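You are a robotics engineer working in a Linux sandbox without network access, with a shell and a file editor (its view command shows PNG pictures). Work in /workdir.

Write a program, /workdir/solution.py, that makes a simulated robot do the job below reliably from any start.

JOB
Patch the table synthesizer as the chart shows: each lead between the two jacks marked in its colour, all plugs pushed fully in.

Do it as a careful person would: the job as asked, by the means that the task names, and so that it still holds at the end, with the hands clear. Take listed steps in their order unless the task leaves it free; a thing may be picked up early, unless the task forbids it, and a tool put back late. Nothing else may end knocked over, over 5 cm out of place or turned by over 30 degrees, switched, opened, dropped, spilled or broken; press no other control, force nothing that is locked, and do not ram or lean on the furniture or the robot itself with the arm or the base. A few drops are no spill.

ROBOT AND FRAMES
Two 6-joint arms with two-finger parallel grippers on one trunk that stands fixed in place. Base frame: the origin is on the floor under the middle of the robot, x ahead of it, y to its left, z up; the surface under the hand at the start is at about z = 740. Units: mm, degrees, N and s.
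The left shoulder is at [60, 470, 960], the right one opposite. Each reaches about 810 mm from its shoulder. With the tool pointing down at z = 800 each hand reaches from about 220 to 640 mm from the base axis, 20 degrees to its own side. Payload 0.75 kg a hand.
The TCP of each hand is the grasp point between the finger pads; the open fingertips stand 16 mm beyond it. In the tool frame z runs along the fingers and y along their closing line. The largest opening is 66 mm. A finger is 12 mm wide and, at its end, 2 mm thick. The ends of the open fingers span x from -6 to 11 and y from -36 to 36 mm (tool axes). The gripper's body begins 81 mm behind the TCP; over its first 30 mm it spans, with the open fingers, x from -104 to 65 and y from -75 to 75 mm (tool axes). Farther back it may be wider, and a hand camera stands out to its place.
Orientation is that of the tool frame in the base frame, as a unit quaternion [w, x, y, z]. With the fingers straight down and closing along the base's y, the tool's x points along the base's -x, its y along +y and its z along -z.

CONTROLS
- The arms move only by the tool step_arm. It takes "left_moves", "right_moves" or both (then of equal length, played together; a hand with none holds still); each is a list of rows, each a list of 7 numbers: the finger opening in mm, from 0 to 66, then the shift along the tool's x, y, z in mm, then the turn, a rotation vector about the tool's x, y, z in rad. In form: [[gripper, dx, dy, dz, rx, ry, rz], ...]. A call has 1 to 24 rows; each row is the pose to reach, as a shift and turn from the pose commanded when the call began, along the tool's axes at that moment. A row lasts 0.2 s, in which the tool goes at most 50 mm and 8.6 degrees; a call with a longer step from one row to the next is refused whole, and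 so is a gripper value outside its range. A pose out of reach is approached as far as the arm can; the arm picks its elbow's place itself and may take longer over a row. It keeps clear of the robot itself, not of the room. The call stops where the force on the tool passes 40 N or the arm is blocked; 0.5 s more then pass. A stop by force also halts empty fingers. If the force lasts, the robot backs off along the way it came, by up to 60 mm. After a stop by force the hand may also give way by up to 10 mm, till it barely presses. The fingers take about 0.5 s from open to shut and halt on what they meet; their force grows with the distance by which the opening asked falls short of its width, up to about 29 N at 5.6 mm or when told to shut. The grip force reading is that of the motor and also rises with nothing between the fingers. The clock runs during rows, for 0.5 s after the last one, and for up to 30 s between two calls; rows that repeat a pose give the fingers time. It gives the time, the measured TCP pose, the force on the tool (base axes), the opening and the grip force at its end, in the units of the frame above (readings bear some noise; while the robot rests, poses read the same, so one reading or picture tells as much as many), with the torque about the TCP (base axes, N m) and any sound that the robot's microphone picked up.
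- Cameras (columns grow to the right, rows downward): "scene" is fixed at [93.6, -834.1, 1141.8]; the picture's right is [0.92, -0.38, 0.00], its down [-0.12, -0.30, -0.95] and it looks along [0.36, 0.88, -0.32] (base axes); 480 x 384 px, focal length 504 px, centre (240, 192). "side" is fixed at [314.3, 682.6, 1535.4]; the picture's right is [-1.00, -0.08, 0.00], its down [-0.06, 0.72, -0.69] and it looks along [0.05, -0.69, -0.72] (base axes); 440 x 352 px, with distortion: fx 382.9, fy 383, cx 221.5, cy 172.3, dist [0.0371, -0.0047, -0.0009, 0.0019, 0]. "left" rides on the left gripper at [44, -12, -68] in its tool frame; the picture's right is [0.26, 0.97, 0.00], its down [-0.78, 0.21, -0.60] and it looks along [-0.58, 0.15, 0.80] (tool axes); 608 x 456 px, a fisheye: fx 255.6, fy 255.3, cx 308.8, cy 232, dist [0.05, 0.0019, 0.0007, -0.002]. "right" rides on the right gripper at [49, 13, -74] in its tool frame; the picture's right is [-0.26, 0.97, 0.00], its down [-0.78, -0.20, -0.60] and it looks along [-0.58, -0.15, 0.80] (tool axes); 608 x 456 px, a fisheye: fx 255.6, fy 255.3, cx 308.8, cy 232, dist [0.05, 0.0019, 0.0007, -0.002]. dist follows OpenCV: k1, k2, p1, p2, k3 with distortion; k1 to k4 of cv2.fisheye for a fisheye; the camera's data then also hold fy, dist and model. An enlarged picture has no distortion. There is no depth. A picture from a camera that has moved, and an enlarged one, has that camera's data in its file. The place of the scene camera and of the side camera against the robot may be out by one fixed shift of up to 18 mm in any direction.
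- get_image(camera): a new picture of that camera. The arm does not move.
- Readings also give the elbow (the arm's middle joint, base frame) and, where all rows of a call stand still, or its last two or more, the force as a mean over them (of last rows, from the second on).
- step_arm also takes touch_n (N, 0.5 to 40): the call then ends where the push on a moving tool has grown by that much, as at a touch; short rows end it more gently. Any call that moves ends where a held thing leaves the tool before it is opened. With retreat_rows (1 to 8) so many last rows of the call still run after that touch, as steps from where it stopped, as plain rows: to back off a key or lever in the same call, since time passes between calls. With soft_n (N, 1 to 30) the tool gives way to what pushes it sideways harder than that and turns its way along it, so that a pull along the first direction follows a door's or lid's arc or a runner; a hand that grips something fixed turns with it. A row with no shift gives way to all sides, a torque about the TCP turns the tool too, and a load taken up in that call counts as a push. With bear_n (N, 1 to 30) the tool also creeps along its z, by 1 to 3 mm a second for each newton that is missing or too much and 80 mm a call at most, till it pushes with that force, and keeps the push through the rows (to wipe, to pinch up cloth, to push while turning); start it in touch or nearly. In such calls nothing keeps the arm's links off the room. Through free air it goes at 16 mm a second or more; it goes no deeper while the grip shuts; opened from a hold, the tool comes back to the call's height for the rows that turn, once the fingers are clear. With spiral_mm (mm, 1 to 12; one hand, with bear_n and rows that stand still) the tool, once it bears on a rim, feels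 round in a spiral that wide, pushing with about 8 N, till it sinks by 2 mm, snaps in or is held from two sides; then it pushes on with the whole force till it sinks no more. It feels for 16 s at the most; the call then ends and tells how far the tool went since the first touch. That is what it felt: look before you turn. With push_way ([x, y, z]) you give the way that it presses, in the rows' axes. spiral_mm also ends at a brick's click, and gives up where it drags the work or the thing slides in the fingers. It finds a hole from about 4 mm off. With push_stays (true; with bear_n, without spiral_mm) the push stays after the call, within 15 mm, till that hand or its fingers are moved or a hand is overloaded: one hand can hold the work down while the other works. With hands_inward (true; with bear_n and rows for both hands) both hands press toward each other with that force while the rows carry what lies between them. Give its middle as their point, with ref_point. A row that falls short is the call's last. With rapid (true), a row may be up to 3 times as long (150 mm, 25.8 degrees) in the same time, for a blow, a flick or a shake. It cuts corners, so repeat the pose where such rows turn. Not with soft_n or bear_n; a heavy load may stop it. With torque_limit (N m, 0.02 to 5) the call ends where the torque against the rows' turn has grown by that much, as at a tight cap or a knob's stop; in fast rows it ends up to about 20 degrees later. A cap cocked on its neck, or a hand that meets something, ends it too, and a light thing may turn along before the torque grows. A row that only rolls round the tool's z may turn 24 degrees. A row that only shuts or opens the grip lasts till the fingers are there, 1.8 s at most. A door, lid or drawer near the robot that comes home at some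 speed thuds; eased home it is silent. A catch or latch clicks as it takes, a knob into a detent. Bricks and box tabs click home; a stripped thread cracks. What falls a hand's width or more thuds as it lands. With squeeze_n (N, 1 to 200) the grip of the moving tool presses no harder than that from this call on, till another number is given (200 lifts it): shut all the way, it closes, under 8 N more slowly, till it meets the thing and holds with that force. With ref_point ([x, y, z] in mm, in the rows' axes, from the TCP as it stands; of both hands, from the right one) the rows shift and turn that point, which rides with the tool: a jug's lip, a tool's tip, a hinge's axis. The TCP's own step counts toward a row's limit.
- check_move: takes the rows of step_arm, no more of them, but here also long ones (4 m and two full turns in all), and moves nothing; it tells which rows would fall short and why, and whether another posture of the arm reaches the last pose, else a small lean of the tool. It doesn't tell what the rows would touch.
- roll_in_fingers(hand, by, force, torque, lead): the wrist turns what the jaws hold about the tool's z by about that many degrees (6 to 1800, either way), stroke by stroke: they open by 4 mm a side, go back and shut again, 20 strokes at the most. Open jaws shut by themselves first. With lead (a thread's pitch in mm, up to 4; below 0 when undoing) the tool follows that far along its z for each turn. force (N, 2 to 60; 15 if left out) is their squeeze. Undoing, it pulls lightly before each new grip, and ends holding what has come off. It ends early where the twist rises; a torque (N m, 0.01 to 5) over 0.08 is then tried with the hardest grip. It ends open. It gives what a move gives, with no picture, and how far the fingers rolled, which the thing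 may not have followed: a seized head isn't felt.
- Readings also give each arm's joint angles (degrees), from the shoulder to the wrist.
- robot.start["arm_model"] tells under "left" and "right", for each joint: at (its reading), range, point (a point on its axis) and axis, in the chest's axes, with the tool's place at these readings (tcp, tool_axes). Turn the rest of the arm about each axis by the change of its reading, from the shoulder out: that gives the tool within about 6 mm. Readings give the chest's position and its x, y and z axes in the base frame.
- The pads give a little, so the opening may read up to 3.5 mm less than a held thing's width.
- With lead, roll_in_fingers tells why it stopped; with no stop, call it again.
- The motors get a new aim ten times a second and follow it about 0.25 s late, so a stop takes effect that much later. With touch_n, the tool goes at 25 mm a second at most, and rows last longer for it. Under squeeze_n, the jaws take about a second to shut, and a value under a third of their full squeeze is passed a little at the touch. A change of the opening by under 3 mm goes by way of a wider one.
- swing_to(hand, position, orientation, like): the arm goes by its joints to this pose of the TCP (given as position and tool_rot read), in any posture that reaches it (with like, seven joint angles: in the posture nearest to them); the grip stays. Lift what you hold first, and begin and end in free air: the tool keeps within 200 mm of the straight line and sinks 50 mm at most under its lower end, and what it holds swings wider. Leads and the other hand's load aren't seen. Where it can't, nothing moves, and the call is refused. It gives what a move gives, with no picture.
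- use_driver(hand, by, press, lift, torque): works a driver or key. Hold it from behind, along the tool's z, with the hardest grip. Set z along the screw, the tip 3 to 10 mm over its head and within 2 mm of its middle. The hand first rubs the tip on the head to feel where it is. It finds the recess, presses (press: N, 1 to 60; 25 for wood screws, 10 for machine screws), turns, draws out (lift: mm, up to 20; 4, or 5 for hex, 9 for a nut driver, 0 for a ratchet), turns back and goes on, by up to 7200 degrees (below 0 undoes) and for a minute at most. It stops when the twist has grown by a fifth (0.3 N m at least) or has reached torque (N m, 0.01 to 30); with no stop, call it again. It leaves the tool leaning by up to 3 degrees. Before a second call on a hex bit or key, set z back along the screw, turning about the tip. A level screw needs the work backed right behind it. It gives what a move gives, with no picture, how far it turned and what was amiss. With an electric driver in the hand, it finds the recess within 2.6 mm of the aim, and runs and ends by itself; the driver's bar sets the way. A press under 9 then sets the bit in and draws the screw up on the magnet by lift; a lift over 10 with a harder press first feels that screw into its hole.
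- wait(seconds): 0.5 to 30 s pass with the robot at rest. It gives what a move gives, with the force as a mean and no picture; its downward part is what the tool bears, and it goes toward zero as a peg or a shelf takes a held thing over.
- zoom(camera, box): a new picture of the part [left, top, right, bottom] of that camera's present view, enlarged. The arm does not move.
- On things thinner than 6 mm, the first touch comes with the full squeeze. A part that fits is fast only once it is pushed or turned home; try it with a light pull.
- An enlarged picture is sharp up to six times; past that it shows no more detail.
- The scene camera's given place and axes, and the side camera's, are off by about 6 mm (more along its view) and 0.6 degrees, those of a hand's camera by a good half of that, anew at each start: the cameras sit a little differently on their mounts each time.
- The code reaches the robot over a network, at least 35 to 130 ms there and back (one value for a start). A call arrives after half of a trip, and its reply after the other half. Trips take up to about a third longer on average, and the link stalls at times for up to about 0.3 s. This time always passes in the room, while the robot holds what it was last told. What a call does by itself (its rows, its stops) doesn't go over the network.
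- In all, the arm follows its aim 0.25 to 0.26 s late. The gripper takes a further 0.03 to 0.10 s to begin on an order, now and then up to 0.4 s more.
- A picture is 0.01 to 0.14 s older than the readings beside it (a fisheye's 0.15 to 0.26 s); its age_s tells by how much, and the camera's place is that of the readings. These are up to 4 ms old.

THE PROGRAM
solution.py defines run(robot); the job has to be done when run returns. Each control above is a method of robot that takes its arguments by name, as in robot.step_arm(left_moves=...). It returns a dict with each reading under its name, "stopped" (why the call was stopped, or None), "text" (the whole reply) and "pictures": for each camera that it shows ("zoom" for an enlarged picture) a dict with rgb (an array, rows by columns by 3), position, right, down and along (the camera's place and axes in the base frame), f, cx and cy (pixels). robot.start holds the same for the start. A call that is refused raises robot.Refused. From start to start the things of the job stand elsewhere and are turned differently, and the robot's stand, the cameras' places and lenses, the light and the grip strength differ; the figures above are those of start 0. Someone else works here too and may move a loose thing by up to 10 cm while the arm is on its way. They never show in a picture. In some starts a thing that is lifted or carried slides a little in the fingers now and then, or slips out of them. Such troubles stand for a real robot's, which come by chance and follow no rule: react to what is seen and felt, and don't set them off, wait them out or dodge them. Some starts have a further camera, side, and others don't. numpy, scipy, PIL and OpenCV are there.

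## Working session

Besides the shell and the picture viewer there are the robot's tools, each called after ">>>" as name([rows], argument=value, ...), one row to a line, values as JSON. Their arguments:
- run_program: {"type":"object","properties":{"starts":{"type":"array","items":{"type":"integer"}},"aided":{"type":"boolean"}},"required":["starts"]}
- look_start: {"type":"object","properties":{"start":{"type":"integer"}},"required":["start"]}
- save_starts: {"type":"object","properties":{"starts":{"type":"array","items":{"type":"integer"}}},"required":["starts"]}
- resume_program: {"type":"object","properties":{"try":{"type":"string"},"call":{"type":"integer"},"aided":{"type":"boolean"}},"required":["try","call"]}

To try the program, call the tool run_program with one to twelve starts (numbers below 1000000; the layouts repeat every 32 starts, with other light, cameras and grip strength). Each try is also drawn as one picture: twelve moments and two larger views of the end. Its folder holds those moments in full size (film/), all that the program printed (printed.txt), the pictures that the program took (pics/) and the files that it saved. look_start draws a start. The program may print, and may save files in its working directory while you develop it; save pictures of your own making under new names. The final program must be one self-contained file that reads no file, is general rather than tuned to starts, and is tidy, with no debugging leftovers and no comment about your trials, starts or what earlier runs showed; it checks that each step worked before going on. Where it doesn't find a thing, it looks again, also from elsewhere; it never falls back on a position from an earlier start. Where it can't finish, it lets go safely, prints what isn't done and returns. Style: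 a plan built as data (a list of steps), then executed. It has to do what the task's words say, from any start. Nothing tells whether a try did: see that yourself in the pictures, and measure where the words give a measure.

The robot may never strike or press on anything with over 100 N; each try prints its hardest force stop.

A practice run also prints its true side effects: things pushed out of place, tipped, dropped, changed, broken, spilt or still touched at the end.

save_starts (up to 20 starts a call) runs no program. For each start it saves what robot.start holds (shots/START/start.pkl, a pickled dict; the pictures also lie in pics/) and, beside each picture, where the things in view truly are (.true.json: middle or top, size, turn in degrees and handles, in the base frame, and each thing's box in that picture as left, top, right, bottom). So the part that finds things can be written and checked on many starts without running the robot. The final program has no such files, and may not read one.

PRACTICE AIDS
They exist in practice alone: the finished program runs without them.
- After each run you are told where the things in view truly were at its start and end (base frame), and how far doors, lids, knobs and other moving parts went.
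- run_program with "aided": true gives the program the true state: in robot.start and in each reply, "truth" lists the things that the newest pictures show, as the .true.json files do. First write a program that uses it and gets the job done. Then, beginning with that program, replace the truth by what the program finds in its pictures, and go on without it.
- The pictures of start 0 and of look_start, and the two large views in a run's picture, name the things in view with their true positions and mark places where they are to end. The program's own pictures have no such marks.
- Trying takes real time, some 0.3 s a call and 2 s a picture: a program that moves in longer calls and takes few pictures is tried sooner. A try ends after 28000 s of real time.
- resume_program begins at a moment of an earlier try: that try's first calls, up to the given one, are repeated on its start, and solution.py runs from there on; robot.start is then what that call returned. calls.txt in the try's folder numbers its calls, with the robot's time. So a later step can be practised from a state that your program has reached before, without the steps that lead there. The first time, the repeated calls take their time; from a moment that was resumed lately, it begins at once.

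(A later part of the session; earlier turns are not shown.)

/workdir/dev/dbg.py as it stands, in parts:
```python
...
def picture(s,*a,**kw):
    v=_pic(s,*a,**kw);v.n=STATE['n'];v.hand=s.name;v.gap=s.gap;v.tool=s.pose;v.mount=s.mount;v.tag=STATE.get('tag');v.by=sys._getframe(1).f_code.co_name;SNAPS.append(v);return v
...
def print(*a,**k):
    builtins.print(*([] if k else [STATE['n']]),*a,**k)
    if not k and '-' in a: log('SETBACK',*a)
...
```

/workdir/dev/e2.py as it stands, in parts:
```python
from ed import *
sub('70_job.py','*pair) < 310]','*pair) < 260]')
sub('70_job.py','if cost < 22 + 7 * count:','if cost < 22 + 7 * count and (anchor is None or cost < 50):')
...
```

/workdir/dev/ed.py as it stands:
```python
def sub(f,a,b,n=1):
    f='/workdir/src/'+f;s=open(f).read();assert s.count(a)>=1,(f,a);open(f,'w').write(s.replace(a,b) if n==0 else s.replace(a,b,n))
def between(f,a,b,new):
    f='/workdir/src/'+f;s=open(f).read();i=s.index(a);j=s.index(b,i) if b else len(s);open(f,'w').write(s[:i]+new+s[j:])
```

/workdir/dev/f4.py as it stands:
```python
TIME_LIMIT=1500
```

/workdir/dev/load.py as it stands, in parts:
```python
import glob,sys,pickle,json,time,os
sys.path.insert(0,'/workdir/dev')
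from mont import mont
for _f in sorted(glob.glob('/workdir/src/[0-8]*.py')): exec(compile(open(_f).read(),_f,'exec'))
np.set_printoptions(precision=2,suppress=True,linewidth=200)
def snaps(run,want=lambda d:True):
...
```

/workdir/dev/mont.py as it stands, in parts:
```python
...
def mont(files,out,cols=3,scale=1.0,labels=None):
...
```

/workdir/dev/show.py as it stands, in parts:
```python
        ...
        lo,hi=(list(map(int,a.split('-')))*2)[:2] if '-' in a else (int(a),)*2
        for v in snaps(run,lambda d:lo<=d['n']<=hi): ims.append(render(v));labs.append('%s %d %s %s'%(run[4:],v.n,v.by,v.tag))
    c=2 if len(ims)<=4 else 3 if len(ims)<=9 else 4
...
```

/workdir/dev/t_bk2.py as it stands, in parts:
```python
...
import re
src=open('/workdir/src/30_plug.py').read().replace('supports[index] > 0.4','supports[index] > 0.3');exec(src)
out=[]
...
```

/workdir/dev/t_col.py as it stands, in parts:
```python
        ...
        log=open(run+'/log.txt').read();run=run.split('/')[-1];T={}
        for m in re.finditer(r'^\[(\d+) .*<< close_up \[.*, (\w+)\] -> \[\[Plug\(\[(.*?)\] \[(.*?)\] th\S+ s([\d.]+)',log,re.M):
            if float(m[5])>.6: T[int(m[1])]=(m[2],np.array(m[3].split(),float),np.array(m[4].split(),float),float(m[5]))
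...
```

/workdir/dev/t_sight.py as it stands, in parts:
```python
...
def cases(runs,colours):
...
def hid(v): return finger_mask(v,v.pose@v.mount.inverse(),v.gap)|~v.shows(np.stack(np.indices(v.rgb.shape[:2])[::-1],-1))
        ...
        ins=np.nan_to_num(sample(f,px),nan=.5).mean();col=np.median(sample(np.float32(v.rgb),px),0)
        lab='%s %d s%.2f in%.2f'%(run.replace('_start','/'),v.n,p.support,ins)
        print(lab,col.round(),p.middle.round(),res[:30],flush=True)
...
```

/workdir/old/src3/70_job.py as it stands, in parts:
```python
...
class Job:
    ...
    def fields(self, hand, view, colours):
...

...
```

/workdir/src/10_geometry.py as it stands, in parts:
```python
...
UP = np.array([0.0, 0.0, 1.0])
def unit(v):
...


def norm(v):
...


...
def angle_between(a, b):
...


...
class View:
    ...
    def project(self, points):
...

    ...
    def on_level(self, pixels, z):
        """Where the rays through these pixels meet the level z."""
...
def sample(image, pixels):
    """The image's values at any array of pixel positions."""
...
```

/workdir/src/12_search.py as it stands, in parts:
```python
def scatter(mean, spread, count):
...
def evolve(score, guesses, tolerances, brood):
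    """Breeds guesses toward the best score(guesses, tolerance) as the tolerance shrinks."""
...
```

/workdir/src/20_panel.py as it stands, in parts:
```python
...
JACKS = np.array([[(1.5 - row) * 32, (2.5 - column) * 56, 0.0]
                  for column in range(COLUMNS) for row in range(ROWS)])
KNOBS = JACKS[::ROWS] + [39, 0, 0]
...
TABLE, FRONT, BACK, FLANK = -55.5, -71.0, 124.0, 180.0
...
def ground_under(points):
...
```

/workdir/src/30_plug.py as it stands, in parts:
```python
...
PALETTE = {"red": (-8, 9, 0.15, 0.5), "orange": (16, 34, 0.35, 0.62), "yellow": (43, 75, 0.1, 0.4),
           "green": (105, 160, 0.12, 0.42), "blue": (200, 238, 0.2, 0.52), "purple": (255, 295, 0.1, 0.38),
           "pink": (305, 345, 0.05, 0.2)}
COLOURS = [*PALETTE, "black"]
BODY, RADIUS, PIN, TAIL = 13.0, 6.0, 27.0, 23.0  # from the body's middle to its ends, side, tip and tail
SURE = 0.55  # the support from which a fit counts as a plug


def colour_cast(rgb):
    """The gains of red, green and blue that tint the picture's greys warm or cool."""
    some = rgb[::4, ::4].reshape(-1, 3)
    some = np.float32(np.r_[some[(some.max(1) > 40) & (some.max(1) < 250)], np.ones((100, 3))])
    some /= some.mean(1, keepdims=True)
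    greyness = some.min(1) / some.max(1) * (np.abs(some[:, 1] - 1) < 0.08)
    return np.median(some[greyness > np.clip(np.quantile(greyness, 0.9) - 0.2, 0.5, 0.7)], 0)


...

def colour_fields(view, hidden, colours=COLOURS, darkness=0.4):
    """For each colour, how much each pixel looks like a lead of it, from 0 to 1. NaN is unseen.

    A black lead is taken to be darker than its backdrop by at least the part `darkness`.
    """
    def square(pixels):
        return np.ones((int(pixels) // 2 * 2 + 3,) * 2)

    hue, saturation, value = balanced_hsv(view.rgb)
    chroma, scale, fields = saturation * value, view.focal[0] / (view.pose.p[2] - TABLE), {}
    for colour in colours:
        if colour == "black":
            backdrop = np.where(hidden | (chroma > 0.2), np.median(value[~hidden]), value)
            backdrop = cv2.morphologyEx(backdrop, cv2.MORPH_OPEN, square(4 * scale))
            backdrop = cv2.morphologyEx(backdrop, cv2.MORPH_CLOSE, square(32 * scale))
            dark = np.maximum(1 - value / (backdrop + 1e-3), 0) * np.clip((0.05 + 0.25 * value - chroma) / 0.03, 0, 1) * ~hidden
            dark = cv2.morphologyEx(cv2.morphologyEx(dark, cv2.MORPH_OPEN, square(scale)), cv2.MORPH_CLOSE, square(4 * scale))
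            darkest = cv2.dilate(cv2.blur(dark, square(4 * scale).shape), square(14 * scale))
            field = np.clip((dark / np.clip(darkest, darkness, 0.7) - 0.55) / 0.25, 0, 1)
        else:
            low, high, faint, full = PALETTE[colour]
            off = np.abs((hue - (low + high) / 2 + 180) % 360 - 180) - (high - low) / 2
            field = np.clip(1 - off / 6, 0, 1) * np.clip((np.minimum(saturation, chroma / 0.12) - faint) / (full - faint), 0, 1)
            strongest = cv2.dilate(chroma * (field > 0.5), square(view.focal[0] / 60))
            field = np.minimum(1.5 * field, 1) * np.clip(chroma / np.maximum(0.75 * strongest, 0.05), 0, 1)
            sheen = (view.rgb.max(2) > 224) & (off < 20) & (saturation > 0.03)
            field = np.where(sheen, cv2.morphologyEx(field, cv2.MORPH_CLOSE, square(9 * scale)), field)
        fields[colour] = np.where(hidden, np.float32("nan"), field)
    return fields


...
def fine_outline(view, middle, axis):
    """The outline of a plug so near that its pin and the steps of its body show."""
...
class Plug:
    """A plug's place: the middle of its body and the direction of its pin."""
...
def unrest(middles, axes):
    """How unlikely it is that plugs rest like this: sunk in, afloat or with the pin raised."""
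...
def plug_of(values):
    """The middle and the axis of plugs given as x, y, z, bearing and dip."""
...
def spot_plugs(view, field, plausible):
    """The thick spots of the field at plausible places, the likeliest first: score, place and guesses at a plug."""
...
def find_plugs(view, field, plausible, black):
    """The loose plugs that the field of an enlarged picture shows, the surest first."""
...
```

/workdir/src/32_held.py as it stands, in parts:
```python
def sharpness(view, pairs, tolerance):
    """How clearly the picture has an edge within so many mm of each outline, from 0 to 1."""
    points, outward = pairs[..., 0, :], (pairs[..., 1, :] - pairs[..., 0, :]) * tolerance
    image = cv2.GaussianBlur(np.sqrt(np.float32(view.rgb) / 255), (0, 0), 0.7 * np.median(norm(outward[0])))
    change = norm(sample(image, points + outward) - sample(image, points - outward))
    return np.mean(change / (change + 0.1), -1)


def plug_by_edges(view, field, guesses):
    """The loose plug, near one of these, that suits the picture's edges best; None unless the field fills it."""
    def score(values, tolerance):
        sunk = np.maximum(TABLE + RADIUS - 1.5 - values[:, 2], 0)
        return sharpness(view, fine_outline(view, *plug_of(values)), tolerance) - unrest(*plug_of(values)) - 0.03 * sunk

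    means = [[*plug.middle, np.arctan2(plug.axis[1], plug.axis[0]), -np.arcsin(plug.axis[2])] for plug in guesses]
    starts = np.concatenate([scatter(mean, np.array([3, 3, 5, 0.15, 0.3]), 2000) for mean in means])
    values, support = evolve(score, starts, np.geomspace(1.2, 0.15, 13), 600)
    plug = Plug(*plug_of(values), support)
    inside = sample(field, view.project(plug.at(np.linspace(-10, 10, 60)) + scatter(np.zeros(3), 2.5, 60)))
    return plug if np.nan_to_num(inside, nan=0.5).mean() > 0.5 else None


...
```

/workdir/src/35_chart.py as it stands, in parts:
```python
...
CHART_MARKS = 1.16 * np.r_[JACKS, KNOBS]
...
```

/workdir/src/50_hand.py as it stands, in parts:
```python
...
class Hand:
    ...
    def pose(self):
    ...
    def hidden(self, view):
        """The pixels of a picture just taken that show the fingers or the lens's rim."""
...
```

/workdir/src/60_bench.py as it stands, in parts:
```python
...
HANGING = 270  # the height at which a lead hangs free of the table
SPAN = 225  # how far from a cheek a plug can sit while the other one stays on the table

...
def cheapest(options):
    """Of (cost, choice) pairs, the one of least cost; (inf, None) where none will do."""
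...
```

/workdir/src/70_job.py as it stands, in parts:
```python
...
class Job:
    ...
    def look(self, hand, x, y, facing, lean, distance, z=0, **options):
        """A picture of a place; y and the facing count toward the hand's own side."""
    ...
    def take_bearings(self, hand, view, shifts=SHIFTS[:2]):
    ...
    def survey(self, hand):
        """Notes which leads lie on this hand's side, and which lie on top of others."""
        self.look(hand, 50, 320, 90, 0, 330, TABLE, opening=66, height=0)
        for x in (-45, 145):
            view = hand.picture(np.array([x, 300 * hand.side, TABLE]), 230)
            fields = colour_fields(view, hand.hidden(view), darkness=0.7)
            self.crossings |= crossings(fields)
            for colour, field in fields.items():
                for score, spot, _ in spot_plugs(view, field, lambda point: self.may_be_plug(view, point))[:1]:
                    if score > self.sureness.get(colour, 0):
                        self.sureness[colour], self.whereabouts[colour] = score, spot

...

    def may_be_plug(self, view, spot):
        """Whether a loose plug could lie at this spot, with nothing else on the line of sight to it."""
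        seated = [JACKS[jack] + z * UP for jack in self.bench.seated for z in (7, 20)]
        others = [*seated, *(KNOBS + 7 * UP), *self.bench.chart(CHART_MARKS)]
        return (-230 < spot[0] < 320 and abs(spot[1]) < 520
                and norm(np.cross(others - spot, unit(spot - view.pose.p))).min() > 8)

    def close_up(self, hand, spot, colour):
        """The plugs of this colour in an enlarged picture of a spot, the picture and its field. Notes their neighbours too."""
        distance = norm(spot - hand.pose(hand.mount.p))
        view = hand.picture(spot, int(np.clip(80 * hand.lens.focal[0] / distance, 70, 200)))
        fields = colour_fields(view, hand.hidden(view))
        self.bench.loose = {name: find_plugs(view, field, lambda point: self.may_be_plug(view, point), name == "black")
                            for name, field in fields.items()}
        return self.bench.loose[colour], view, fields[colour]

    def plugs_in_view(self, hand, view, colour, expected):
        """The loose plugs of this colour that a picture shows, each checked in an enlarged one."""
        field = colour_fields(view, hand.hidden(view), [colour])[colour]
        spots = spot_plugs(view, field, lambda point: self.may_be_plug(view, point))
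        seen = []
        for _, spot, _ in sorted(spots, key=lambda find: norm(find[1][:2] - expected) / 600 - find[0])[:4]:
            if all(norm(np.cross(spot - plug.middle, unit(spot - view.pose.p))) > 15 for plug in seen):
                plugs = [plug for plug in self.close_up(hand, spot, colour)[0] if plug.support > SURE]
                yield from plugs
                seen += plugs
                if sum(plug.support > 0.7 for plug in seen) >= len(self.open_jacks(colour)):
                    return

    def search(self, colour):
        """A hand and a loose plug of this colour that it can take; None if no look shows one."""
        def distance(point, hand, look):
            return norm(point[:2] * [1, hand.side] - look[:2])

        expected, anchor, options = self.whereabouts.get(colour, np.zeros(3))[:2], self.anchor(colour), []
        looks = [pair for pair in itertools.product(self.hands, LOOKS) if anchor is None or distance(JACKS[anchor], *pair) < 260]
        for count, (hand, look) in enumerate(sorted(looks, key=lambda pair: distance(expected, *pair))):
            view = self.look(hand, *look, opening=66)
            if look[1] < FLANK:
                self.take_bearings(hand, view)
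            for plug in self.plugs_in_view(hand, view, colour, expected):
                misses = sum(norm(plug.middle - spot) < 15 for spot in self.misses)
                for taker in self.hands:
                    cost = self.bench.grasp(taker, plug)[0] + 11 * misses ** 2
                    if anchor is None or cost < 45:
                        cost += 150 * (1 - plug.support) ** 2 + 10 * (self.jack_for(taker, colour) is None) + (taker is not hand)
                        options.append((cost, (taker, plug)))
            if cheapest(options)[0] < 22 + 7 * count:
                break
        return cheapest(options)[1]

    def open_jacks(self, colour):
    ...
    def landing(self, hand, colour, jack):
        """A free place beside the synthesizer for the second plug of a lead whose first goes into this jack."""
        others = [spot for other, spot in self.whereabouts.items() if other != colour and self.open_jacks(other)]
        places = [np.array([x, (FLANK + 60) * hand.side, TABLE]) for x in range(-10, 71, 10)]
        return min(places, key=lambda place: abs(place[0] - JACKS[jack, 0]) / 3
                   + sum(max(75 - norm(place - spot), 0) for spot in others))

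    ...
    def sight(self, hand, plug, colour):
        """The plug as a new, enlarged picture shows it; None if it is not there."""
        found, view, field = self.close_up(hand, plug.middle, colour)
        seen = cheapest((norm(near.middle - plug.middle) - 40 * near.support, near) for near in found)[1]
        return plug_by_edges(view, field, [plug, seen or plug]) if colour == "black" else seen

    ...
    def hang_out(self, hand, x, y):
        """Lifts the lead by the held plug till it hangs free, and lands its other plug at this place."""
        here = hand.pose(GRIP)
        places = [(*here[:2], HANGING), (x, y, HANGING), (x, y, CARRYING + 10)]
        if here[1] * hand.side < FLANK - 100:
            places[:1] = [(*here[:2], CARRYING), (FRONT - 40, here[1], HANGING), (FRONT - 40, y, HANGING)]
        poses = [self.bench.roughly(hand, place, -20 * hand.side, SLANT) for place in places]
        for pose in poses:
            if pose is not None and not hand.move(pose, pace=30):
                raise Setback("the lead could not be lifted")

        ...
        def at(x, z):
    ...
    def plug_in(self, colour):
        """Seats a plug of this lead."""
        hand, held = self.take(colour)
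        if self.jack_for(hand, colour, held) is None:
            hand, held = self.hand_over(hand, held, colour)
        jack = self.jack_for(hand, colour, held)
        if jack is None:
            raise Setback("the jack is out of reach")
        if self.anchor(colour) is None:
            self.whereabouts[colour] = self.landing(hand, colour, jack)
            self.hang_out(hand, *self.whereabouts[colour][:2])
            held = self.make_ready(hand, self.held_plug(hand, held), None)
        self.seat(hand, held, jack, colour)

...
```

View /workdir/view/a.png

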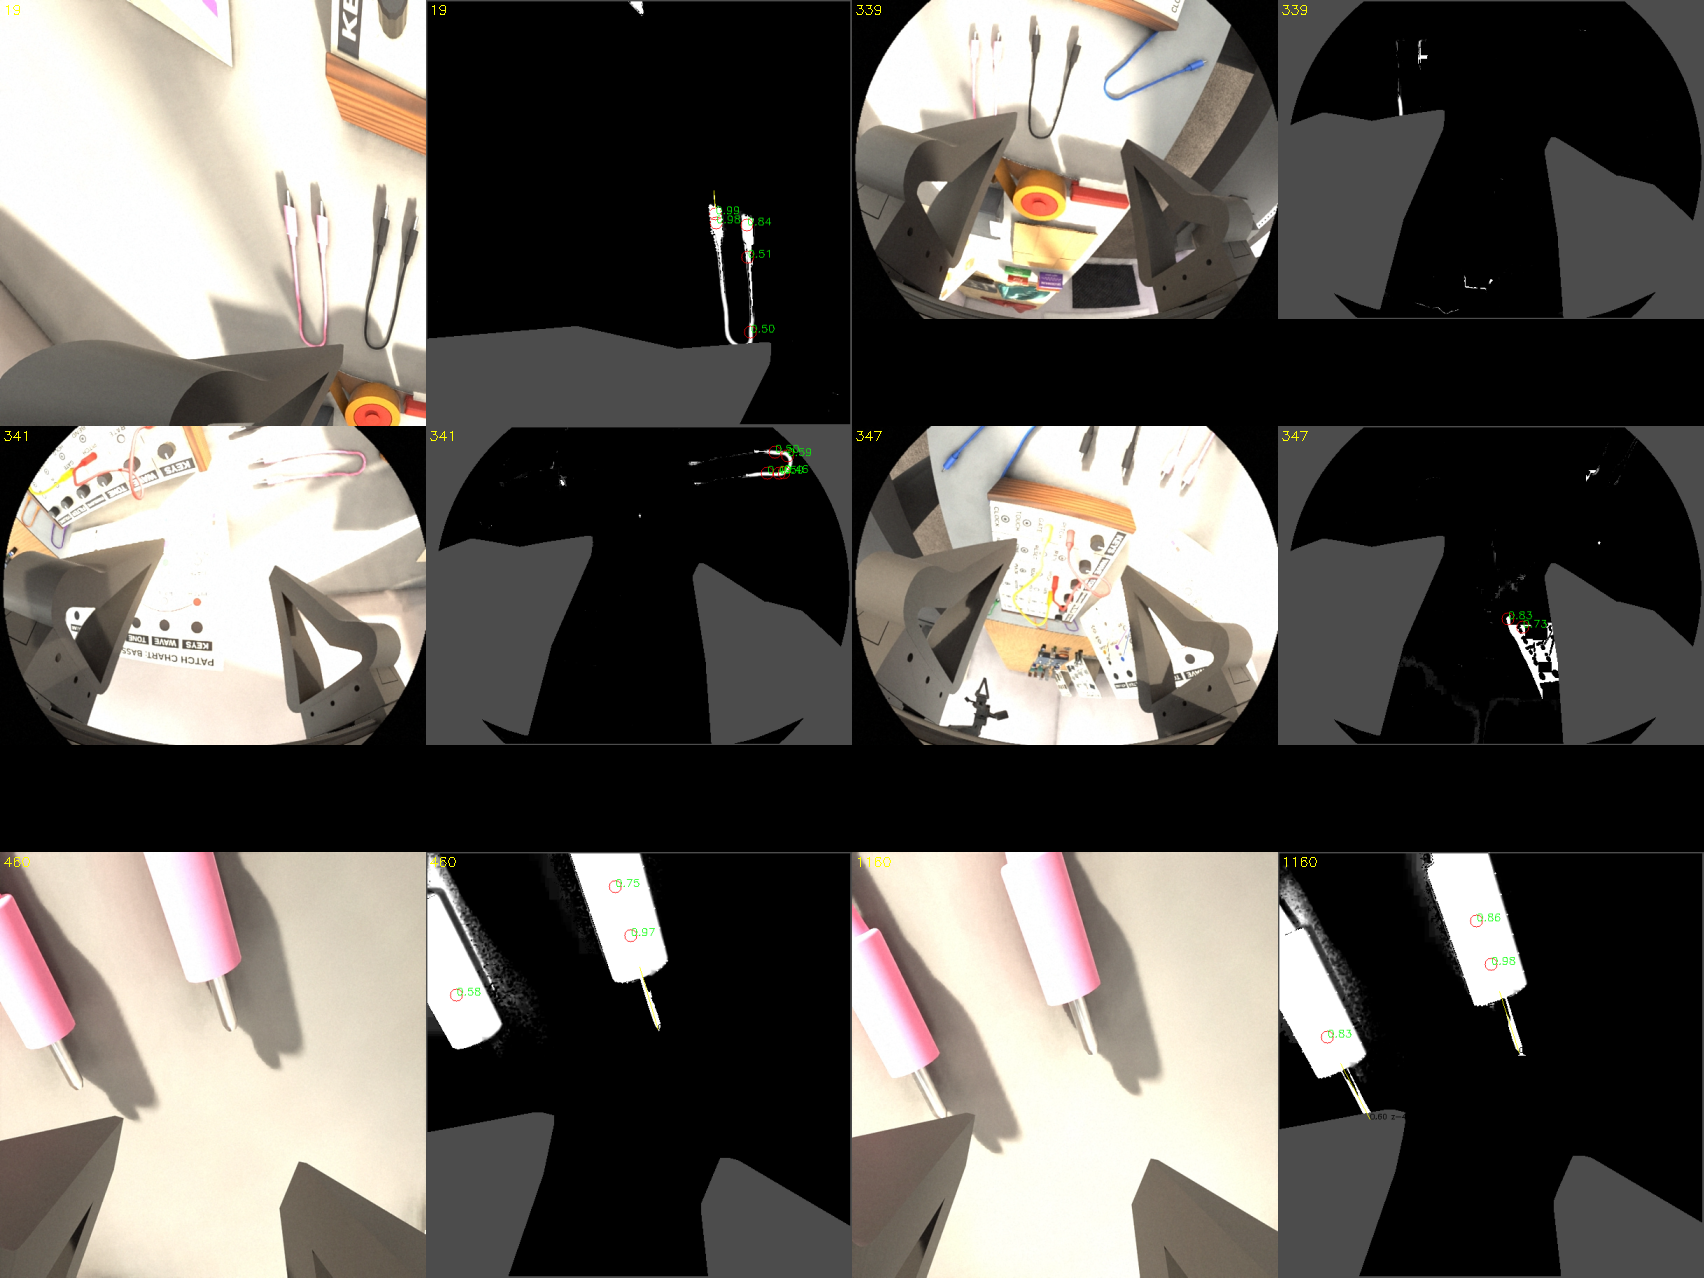

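```bash
cd /workdir/dev; python3 - <<'E'
from load import *
V={v.n:v for v in snaps('026_start31',lambda d:d['n'] in (17,18,19,335,336,337,341,342,343,164,165,166))}
for a,b in ((17,18),(17,19),(335,336),(335,337),(341,342),(341,343),(164,165),(164,166)):
    A,B=V[a],V[b];px=np.random.rand(3000,2)*600;P=B.on_level(px,TABLE);ca=sample(np.float32(cv2.blur(A.rgb,(3,3))),A.project(P));cb=sample(np.float32(cv2.blur(B.rgb,(9,9))),px)
    m=(ca.max(1)<235)&(cb.max(1)<235)&(ca.min(1)>40)
    print(a,b,np.median(cb[m]/ca[m],0),B.rgb.mean())
E
python3 t_glare.py 026_start31 yellow 164 165 166 169 171 172
```

```text
17 18 [0.77 0.77 0.77] 152.5210389254386
17 19 [0.8 0.8 0.8] 200.99618211853647
335 336 [0.85 0.86 0.86] 152.32981211767083
335 337 [0.82 0.83 0.83] 193.85563376471606
341 342 [0.86 0.86 0.87] 145.85261661039937
341 343 [0.81 0.81 0.81] 139.83177876846722
164 165 [0.68 0.7  0.75] 191.48838314433286
164 166 [0.66 0.66 0.72] 210.63565742584257
172 [ 63.02 212.18 -46.3 ] [-0.81  0.52 -0.26] 0.8195946979942762
```

View /workdir/view/a.png

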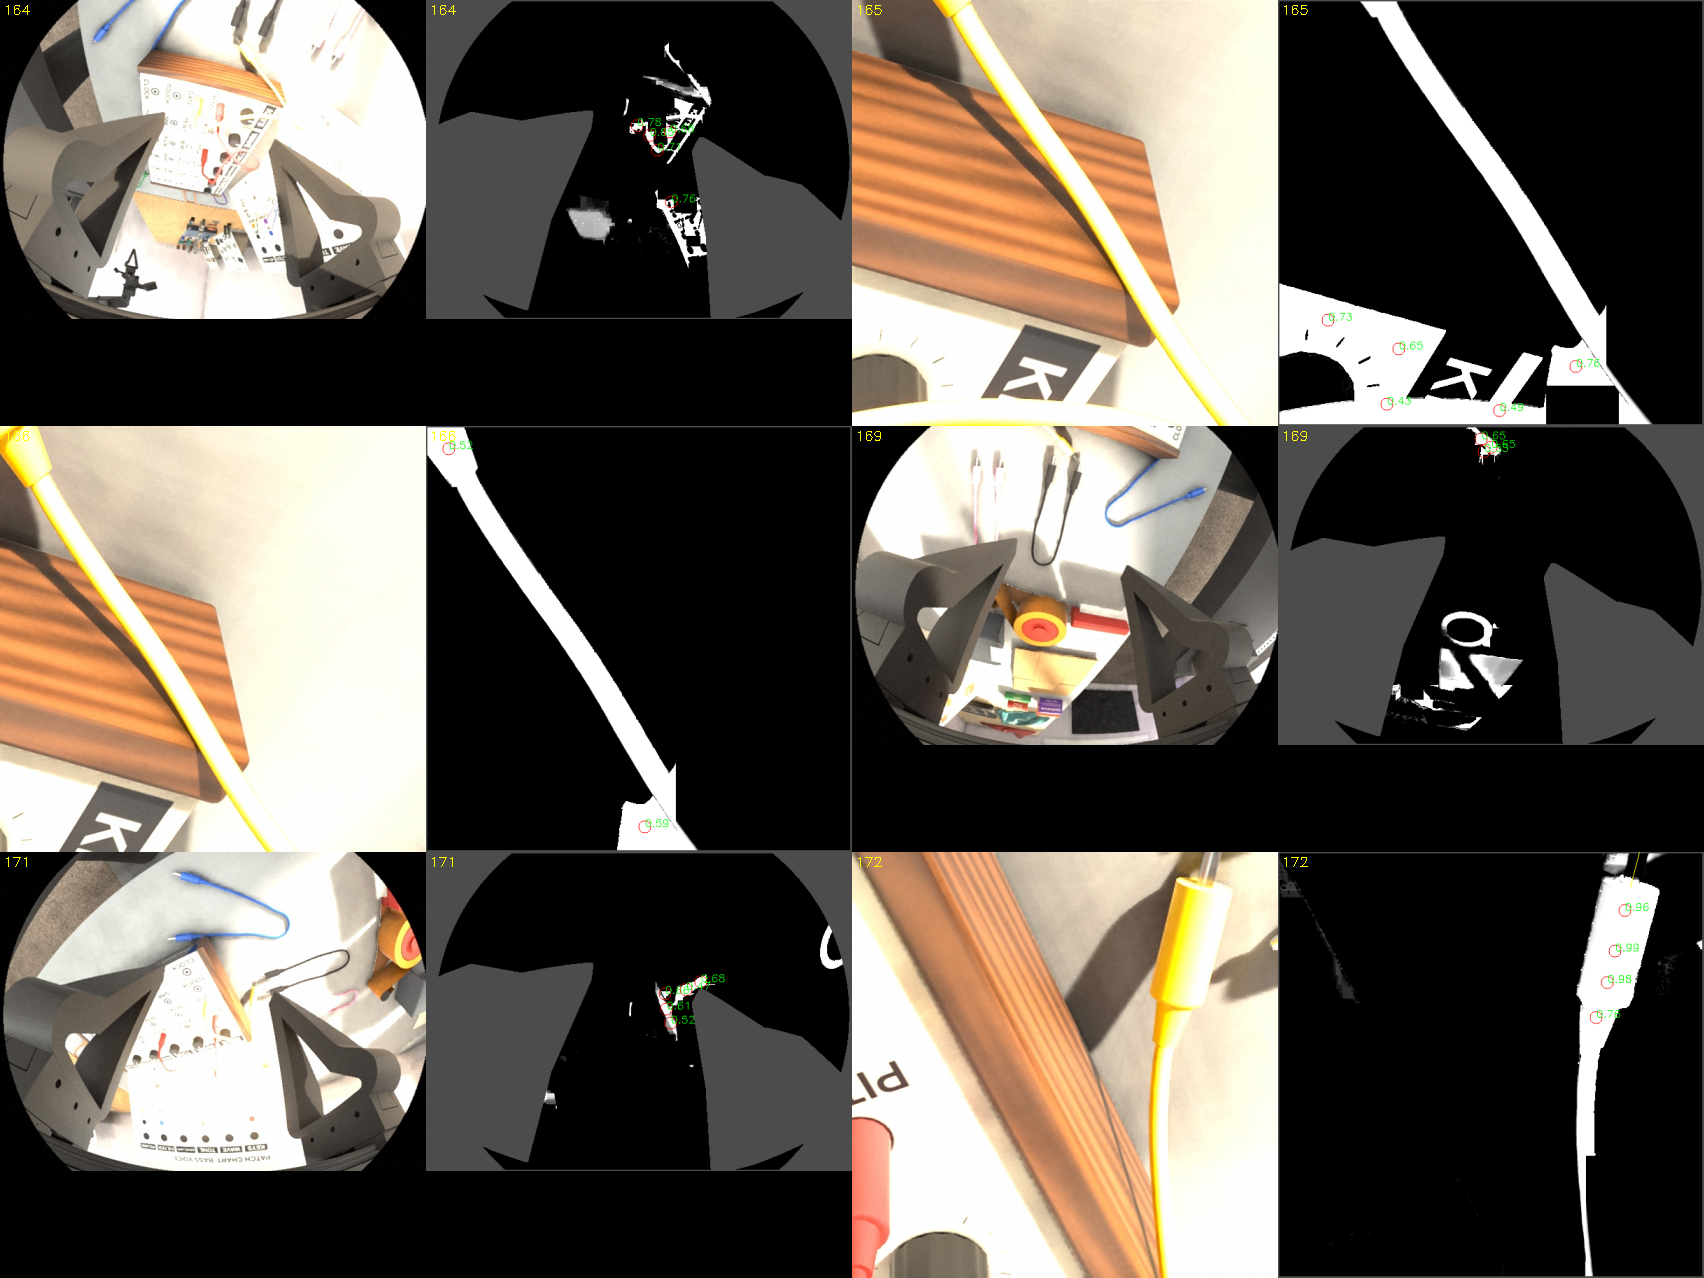

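```bash
cd /workdir/dev; cat > /tmp/e1.py <<'E'
from ed import *
sub('30_plug.py','''def colour_fields(view, hidden, colours=COLOURS, darkness=0.4):''','''def square(pixels):
    return np.ones((int(pixels) // 2 * 2 + 3,) * 2)


def bleached(rgb, coloured, scale):
    """The overexposed strips, no wider than a plug, that run along these coloured pixels."""
    white = np.uint8(np.sum(cv2.GaussianBlur(rgb, (0, 0), 0.7) > 243, 2) > 1)
    strips = cv2.connectedComponents(cv2.morphologyEx(white, cv2.MORPH_TOPHAT, square(14 * scale)))[1]
    contact = np.bincount(strips.ravel(), cv2.dilate(np.uint8(coloured), square(2)).ravel())
    return (strips > 0) & (np.bincount(strips.ravel()) < 6 * scale * contact)[strips]


def colour_fields(view, hidden, colours=COLOURS, darkness=0.4):''')
sub('30_plug.py','''    def square(pixels):
        return np.ones((int(pixels) // 2 * 2 + 3,) * 2)

    hue,''','''    hue,''')
sub('30_plug.py','''square(9 * scale)), field)
''','''square(9 * scale)), field)
        if colour in PALE:
            field = np.maximum(field, bleached(view.rgb, field > 0.5, scale))
''')
sub('30_plug.py','''COLOURS = [*PALETTE, "black"]
''','''COLOURS = [*PALETTE, "black"]
PALE = ("yellow", "pink")  # these turn white in strong light
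''')
sub('30_plug.py','''def colour_cast(rgb):''','''def alike(one, other):
    """Whether a plug of one colour could be taken for one of the other."""
    return "black" in (one, other) or (COLOURS.index(one) - COLOURS.index(other) + 1) % len(PALETTE) < 3


def colour_cast(rgb):''')
J='70_job.py'
between(J,'''    def may_be_plug(self, view, spot):''','''    def close_up(''','''    def plausible(self, view, colour):
        """A test of whether a loose plug could lie at a spot, with nothing like it on the line of sight."""
        seated = [JACKS[jack] + z * UP for jack, other in self.bench.seated.items() if alike(colour, other) for z in (7, 20)]
        others = np.array([*seated, *(KNOBS + 7 * UP), *self.bench.chart(CHART_MARKS)])
        return lambda spot: (-230 < spot[0] < 320 and abs(spot[1]) < 520
                             and norm(np.cross(others - spot, unit(spot - view.pose.p))).min() > 8)

''')
sub(J,'''spot_plugs(view, field, lambda point: self.may_be_plug(view, point))[:1]''','''spot_plugs(view, field, self.plausible(view, colour))[:1]''')
sub(J,'''        self.bench.loose = {name: find_plugs(view, field, lambda point: self.may_be_plug(view, point), name == "black")
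                            for name, field in fields.items()}''','''        self.bench.loose = {name: find_plugs(view, fields[name], self.plausible(view, name), name == "black") for name in fields}''')
between(J,'''    def plugs_in_view(''','''    def search(''','''    def plugs_in_view(self, hand, view, colour, expected):
        """The loose plugs of this colour that a picture shows, each checked in an enlarged one."""
        views, checked, clear = [view], [], 0
        if np.mean(view.rgb.min(2) > 245) > 0.05:  # an enlarged picture is less overexposed
            views.append(hand.picture(expected, 230))
        spots = [find for each in views for find in
                 spot_plugs(each, colour_fields(each, hand.hidden(each), [colour])[colour], self.plausible(each, colour))]
        for _, spot, _ in sorted(spots, key=lambda find: norm((find[1] - expected)[:2]) / 600 - find[0])[:2 + 2 * len(views)]:
            if clear < len(self.open_jacks(colour)) and all(norm(np.cross(spot - other, unit(spot - view.pose.p))) > 15
                                                            for other in checked):
                plugs = [plug for plug in self.close_up(hand, spot, colour)[0] if plug.support > SURE]
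                checked += [spot, *(plug.middle for plug in plugs)]
                clear += sum(plug.support > 0.7 for plug in plugs)
                yield from plugs

''')
sub(J,'''self.whereabouts.get(colour, np.zeros(3))[:2], self''','''self.whereabouts.get(colour, np.zeros(3)), self''')
sub(J,'''for x in range(-10, 71, 10)]''','''for x in range(10, 81, 10)]''')
sub(J,'''            self.hang_out(hand, *self.whereabouts[colour][:2])''','''            self.hang_out(hand, *self.whereabouts[colour][:2] - [ARCH, 0])''')
sub('60_bench.py','''SPAN = 225''','''ARCH = 35  # how far beyond the fingers a hanging lead's free plug comes down
SPAN = 225''')
sub(J,'''"""Lifts the lead by the held plug till it hangs free, and lands its other plug at this place."""''','''"""Lifts the lead by the held plug till it hangs free, and lowers it at this place."""''')
E
cat ed.py; PYTHONPATH=. python3 /tmp/e1.py; grep -n "may_be_plug" ../src/*.py dbg.py f4.py; sed -n 95,135p ../src/70_job.py
```

```text
def sub(f,a,b,n=1):
    f='/workdir/src/'+f;s=open(f).read();assert s.count(a)>=1,(f,a);open(f,'w').write(s.replace(a,b) if n==0 else s.replace(a,b,n))
def between(f,a,b,new):
    f='/workdir/src/'+f;s=open(f).read();i=s.index(a);j=s.index(b,i) if b else len(s);open(f,'w').write(s[:i]+new+s[j:])
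                        self.sureness[colour], self.whereabouts[colour] = score, spot

    def read_chart(self):
        readings = []
        for hand in (self.active, self.other(self.active)):
            for aside, distance in ((0, 430), (20, 390), (-70, 480)):
                x, y, z = self.bench.chart.p
                self.look(hand, x, y * hand.side + aside, -10, 60, distance, z + 10, opening=66)
                view = hand.picture(self.bench.chart.p, np.array([300, 200]))
                chart = locate_chart(view, self.bench.chart)
                if chart is not None:
                    self.bench.chart = chart
                    readings.append(ink_misfits(view, chart, hand.hidden(view)))
                    self.patches = patches_from(np.ma.masked_invalid(readings).mean(0).filled(1))
                if self.patches:
                    return
        raise Setback("the chart could not be read")

    def plausible(self, view, colour):
        """A test of whether a loose plug could lie at a spot, with nothing like it on the line of sight."""
        seated = [JACKS[jack] + z * UP for jack, other in self.bench.seated.items() if alike(colour, other) for z in (7, 20)]
        others = np.array([*seated, *(KNOBS + 7 * UP), *self.bench.chart(CHART_MARKS)])
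        return lambda spot: (-230 < spot[0] < 320 and abs(spot[1]) < 520
                             and norm(np.cross(others - spot, unit(spot - view.pose.p))).min() > 8)

    def close_up(self, hand, spot, colour):
        """The plugs of this colour in an enlarged picture of a spot, the picture and its field. Notes their neighbours too."""
        distance = norm(spot - hand.pose(hand.mount.p))
        view = hand.picture(spot, int(np.clip(80 * hand.lens.focal[0] / distance, 70, 200)))
        fields = colour_fields(view, hand.hidden(view))
        self.bench.loose = {name: find_plugs(view, fields[name], self.plausible(view, name), name == "black") for name in fields}
        return self.bench.loose[colour], view, fields[colour]

    def plugs_in_view(self, hand, view, colour, expected):
        """The loose plugs of this colour that a picture shows, each checked in an enlarged one."""
        views, checked, clear = [view], [], 0
        if np.mean(view.rgb.min(2) > 245) > 0.05:  # an enlarged picture is less overexposed
            views.append(hand.picture(expected, 230))
        spots = [find for each in views for find in
                 spot_plugs(each, colour_fields(each, hand.hidden(each), [colour])[colour], self.plausible(each, colour))]
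        for _, spot, _ in sorted(spots, key=lambda find: norm((find[1] - expected)[:2]) / 600 - find[0])[:2 + 2 * len(views)]:
```

```bash
cd /workdir/dev; cat > /tmp/e2.py <<'E'
from ed import *
J='70_job.py'
sub(J,'''        others = np.array([*seated, *(KNOBS + 7 * UP), *self.bench.chart(CHART_MARKS)])''','''        others = np.array([*seated, *(KNOBS + 7 * UP if colour == "black" else []), *self.bench.chart(CHART_MARKS)])''')
sub(J,'''            view = self.look(hand, *look, opening=66)
            if look[1] < FLANK:
                self.take_bearings(hand, view)
            for plug in self.plugs_in_view(hand, view, colour, expected):''','''            view, middle = self.look(hand, *look, opening=66), np.array([look[0], look[1] * hand.side, 0])
            if look[1] < FLANK:
                self.take_bearings(hand, view)
            for plug in self.plugs_in_view(hand, view, colour, np.clip(expected, middle - 90, middle + 90)):''')
E
PYTHONPATH=. python3 /tmp/e2.py
cat > t_sight2.py <<'E'
from t_sight import *
def sharp2(view,pairs,tolerance,k):
    points, outward = pairs[..., 0, :], (pairs[..., 1, :] - pairs[..., 0, :]) * tolerance
    image = cv2.GaussianBlur(np.sqrt(np.float32(view.rgb) / 255), (0, 0), 0.7 * np.median(norm(outward[0])))
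    change = norm(sample(image, points + outward) - sample(image, points - outward))
    return np.mean(change / (change + k), -1)
def by_edges(view,field,guesses,k):
    def score(values, tolerance):
        sunk = np.maximum(TABLE + RADIUS - 1.5 - values[:, 2], 0)
        return sharp2(view, fine_outline(view, *plug_of(values)), tolerance,k) - unrest(*plug_of(values)) - 0.03 * sunk
    ends=view.on_level(view.project(guesses[-1].at([-BODY,BODY])),ground_under(guesses[-1].middle)+RADIUS)
    guesses=guesses+[Plug(ends.mean(0),way*(ends[1]-ends[0])) for way in (1,-1)]
    means = [[*plug.middle, np.arctan2(plug.axis[1], plug.axis[0]), -np.arcsin(plug.axis[2])] for plug in guesses]
    fits=[evolve(score,scatter(mean, np.array([3, 3, 5, 0.15, 0.3]), 1500), np.geomspace(1.2, 0.15, 13), 400) for mean in means]
    values,support=max(fits,key=lambda f:f[1])
    return Plug(*plug_of(values), support),[f[1] for f in fits]
ims=[];labs=[];k=float(sys.argv[1])
for run,v,plug,c,res in cases(sys.argv[2:],['black']):
    f=colour_fields(v,hid(v),[c])[c]
    found=find_plugs(v,f,lambda p:True,c=='black')
    seen=cheapest((norm(near.middle-plug.middle)-40*near.support,near) for near in found)[1]
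    p0=plug_by_edges(v,f*0+1,[plug,seen or plug]);t=time.process_time()
    p,ss=by_edges(v,f,[plug,seen or plug],k);t=time.process_time()-t
    ins=np.nan_to_num(sample(f,v.project(p.at(np.linspace(-10,10,60))+scatter(np.zeros(3),2.5,60))),nan=.5).mean()
    d=norm(p.middle-p0.middle);a=angle_between(p.axis,p0.axis)
    lab='%s %d s%.2f in%.2f'%(run.replace('_start','/'),v.n,p.support,ins)
    print(lab,'d%.1f a%.0f t%.1f'%(d,a,t),np.array(ss),flush=True)
    if d>1.2 or a>5:
        im=np.uint8((v.rgb[...,::-1]/255)**.6*255).copy()
        for P,col in((p0,(0,0,255)),(p,(255,255,0))):
            for q in fine_outline(v,P.middle,P.axis)[:,0]: cv2.circle(im,tuple(int(round(x)) for x in q),2,col,-1)
        ims.append(im);labs.append(lab)
mont(ims[:30],'/workdir/view/a.png',5,.55,labs)
E
timeout 575 python3 t_sight2.py 0.05 "020_start88" "021_start3" "021_start25" "022_*" "026_*" > /tmp/sb.txt; wc -l /tmp/sb.txt; head -5 /tmp/sb.txt
```

```text
79 /tmp/sb.txt
020/88 442 s0.70 in0.99 d0.0 a0 t0.7 [0.7  0.7  0.7  0.47]
020/88 444 s0.67 in0.99 d0.1 a0 t0.7 [0.66 0.67 0.67 0.46]
020/88 527 s0.81 in0.98 d0.1 a0 t0.7 [0.81 0.81 0.81 0.49]
020/88 531 s0.78 in0.97 d0.2 a1 t0.7 [0.78 0.78 0.78 0.53]
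020/88 534 s0.75 in0.97 d0.4 a1 t0.7 [0.75 0.74 0.75 0.54]
```

View /workdir/view/a.png

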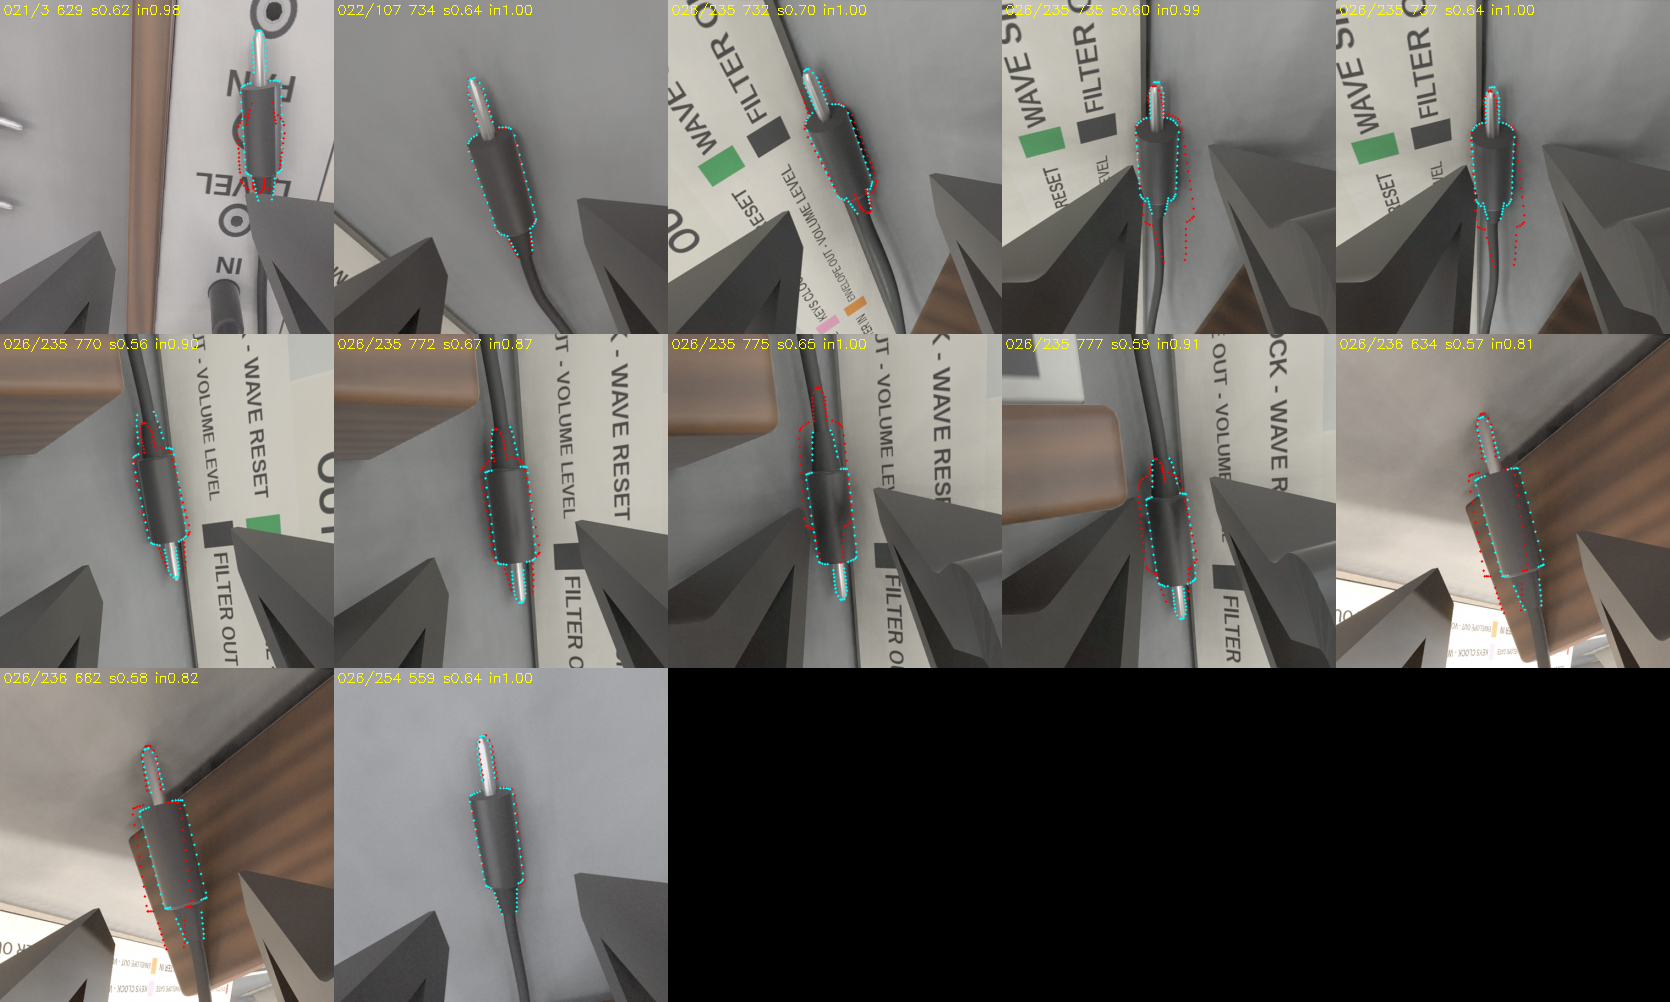

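```bash
cd /workdir/dev; grep -n -A8 "^def sample" ../src/10_geometry.py; cat > /tmp/e3.py <<'E'
from ed import *
H='32_held.py'
sub(H,'''def sharpness(view, pairs, tolerance):
    """How clearly the picture has an edge within so many mm of each outline, from 0 to 1."""''','''def sharpness(view, pairs, tolerance, faint=0.1):
    """How clearly the picture has an edge within so many mm of each outline, from 0 to 1. A faint one counts half."""''')
sub(H,'change / (change + 0.1)','change / (change + faint)')
between(H,'def plug_by_edges','''    plug = Plug(*plug_of(values), support)''','''def plug_by_edges(view, field, expected, seen):
    """The loose plug, near one of these two, that suits the picture's edges best; None unless the field fills it."""
    def score(values, tolerance):
        sunk = np.maximum(TABLE + RADIUS - 1.5 - values[:, 2], 0)
        return sharpness(view, fine_outline(view, *plug_of(values)), tolerance, 0.05) - unrest(*plug_of(values)) - 0.03 * sunk

    def refined(guess):
        mean = [*guess.middle, np.arctan2(guess.axis[1], guess.axis[0]), -np.arcsin(guess.axis[2])]
        return evolve(score, scatter(mean, np.array([3, 3, 5, 0.15, 0.3]), 1500), np.geomspace(1.2, 0.15, 13), 400)

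    tail, head = view.on_level(view.project(seen.at([-BODY, BODY])), ground_under(seen.middle) + RADIUS)
    lying = [Plug((head + tail) / 2, axis) for axis in (head - tail, tail - head)]
    values, support = max(map(refined, [expected, seen, *lying]), key=lambda fit: fit[1])
''')
sub('70_job.py','''        return plug_by_edges(view, field, [plug, seen or plug]) if colour == "black" else seen''','''        clear = seen is not None and seen.support > 0.6 and colour != "black"
        return seen if clear else plug_by_edges(view, field, plug, seen or plug)''')
E
PYTHONPATH=. python3 /tmp/e3.py
cat > t_sight3.py <<'E'
from t_sight import *
ims=[];labs=[];N=0
for run,v,plug,c,res in cases(sys.argv[1:],list(PALETTE)):
    m=re.search(r' s([\d.]+)',res);N+=1
    if m and float(m[1])>.66: continue
    f=colour_fields(v,hid(v),[c])[c]
    found=find_plugs(v,f,lambda p:True,c=='black')
    seen=cheapest((norm(near.middle-plug.middle)-40*near.support,near) for near in found)[1]
    if seen and seen.support>.62: continue
    p=plug_by_edges(v,f,plug,seen or plug)
    lab='%s %d %s'%(run.replace('_start','/'),v.n,c)
    print(lab,seen and (seen.middle,round(seen.support,2)),p and (p.middle,round(p.support,2)),flush=True)
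    im=v.rgb[...,::-1].copy()
    for P,col in((seen,(0,0,0)),(p,(255,255,0))):
        if P:
            for q in fine_outline(v,P.middle,P.axis)[:,0]: cv2.circle(im,tuple(int(round(x)) for x in q),3,col,-1)
    ims.append(im);labs.append(lab)
print(N);mont(ims[:30],'/workdir/view/a.png',5,.55,labs)
E
timeout 575 python3 t_sight3.py "020_*" "021_*" "022_*" "026_*"
```

```text
127:def sample(image, pixels):
128-    """The image's values at any array of pixel positions."""
129-    pixels = np.asarray(pixels, np.float32)
130-    flat = pixels.reshape(-1, pixels.shape[-2] if pixels.ndim > 1 else 1, 2)
131-    out = cv2.remap(image, flat, None, cv2.INTER_LINEAR, borderMode=cv2.BORDER_REPLICATE)
132-    return out.reshape(pixels.shape[:-1] + image.shape[2:])
133-
134-
135-def level_grid(x_range, y_range, z, step):
021/130 322 orange (array([  52.67, -256.83,  -49.98]), np.float64(0.57)) (array([  52.64, -256.66,  -50.24]), np.float64(0.61))
021/130 849 purple (array([  -6.86, -218.23,  -50.18]), np.float64(0.49)) (array([  -6.65, -218.97,  -50.21]), np.float64(0.59))
021/130 852 purple (array([  -5.78, -217.22,  -52.08]), np.float64(0.45)) (array([  -6.05, -219.32,  -49.27]), np.float64(0.55))
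026/226 332 pink (array([51.99, 99.58,  9.31]), np.float64(0.59)) (array([52.45, 99.7 ,  7.02]), np.float64(0.61))
026/226 406 pink None (array([ 44.33, 127.15,   5.79]), np.float64(0.57))
026/31 460 pink (array([187.26, 272.12, -51.55]), np.float64(0.55)) (array([187.21, 272.48, -48.31]), np.float64(0.54))
026/31 546 pink (array([187.51, 272.34, -49.86]), np.float64(0.56)) (array([187.52, 272.24, -49.8 ]), np.float64(0.54))
026/31 584 pink (array([187.48, 272.45, -50.44]), np.float64(0.56)) (array([187.47, 272.08, -49.16]), np.float64(0.52))
026/31 1037 pink (array([187.85, 272.36, -51.09]), np.float64(0.57)) (array([187.48, 272.99, -48.29]), np.float64(0.6))
026/31 1076 pink (array([187.74, 271.86, -50.69]), np.float64(0.57)) (array([187.59, 272.7 , -47.99]), np.float64(0.57))
026/31 1111 pink (array([187.48, 272.34, -51.34]), np.float64(0.58)) (array([187.19, 272.8 , -49.49]), np.float64(0.57))
026/31 1160 pink (array([187.19, 273.06, -50.08]), np.float64(0.59)) (array([187.03, 273.2 , -49.67]), np.float64(0.6))
812
```

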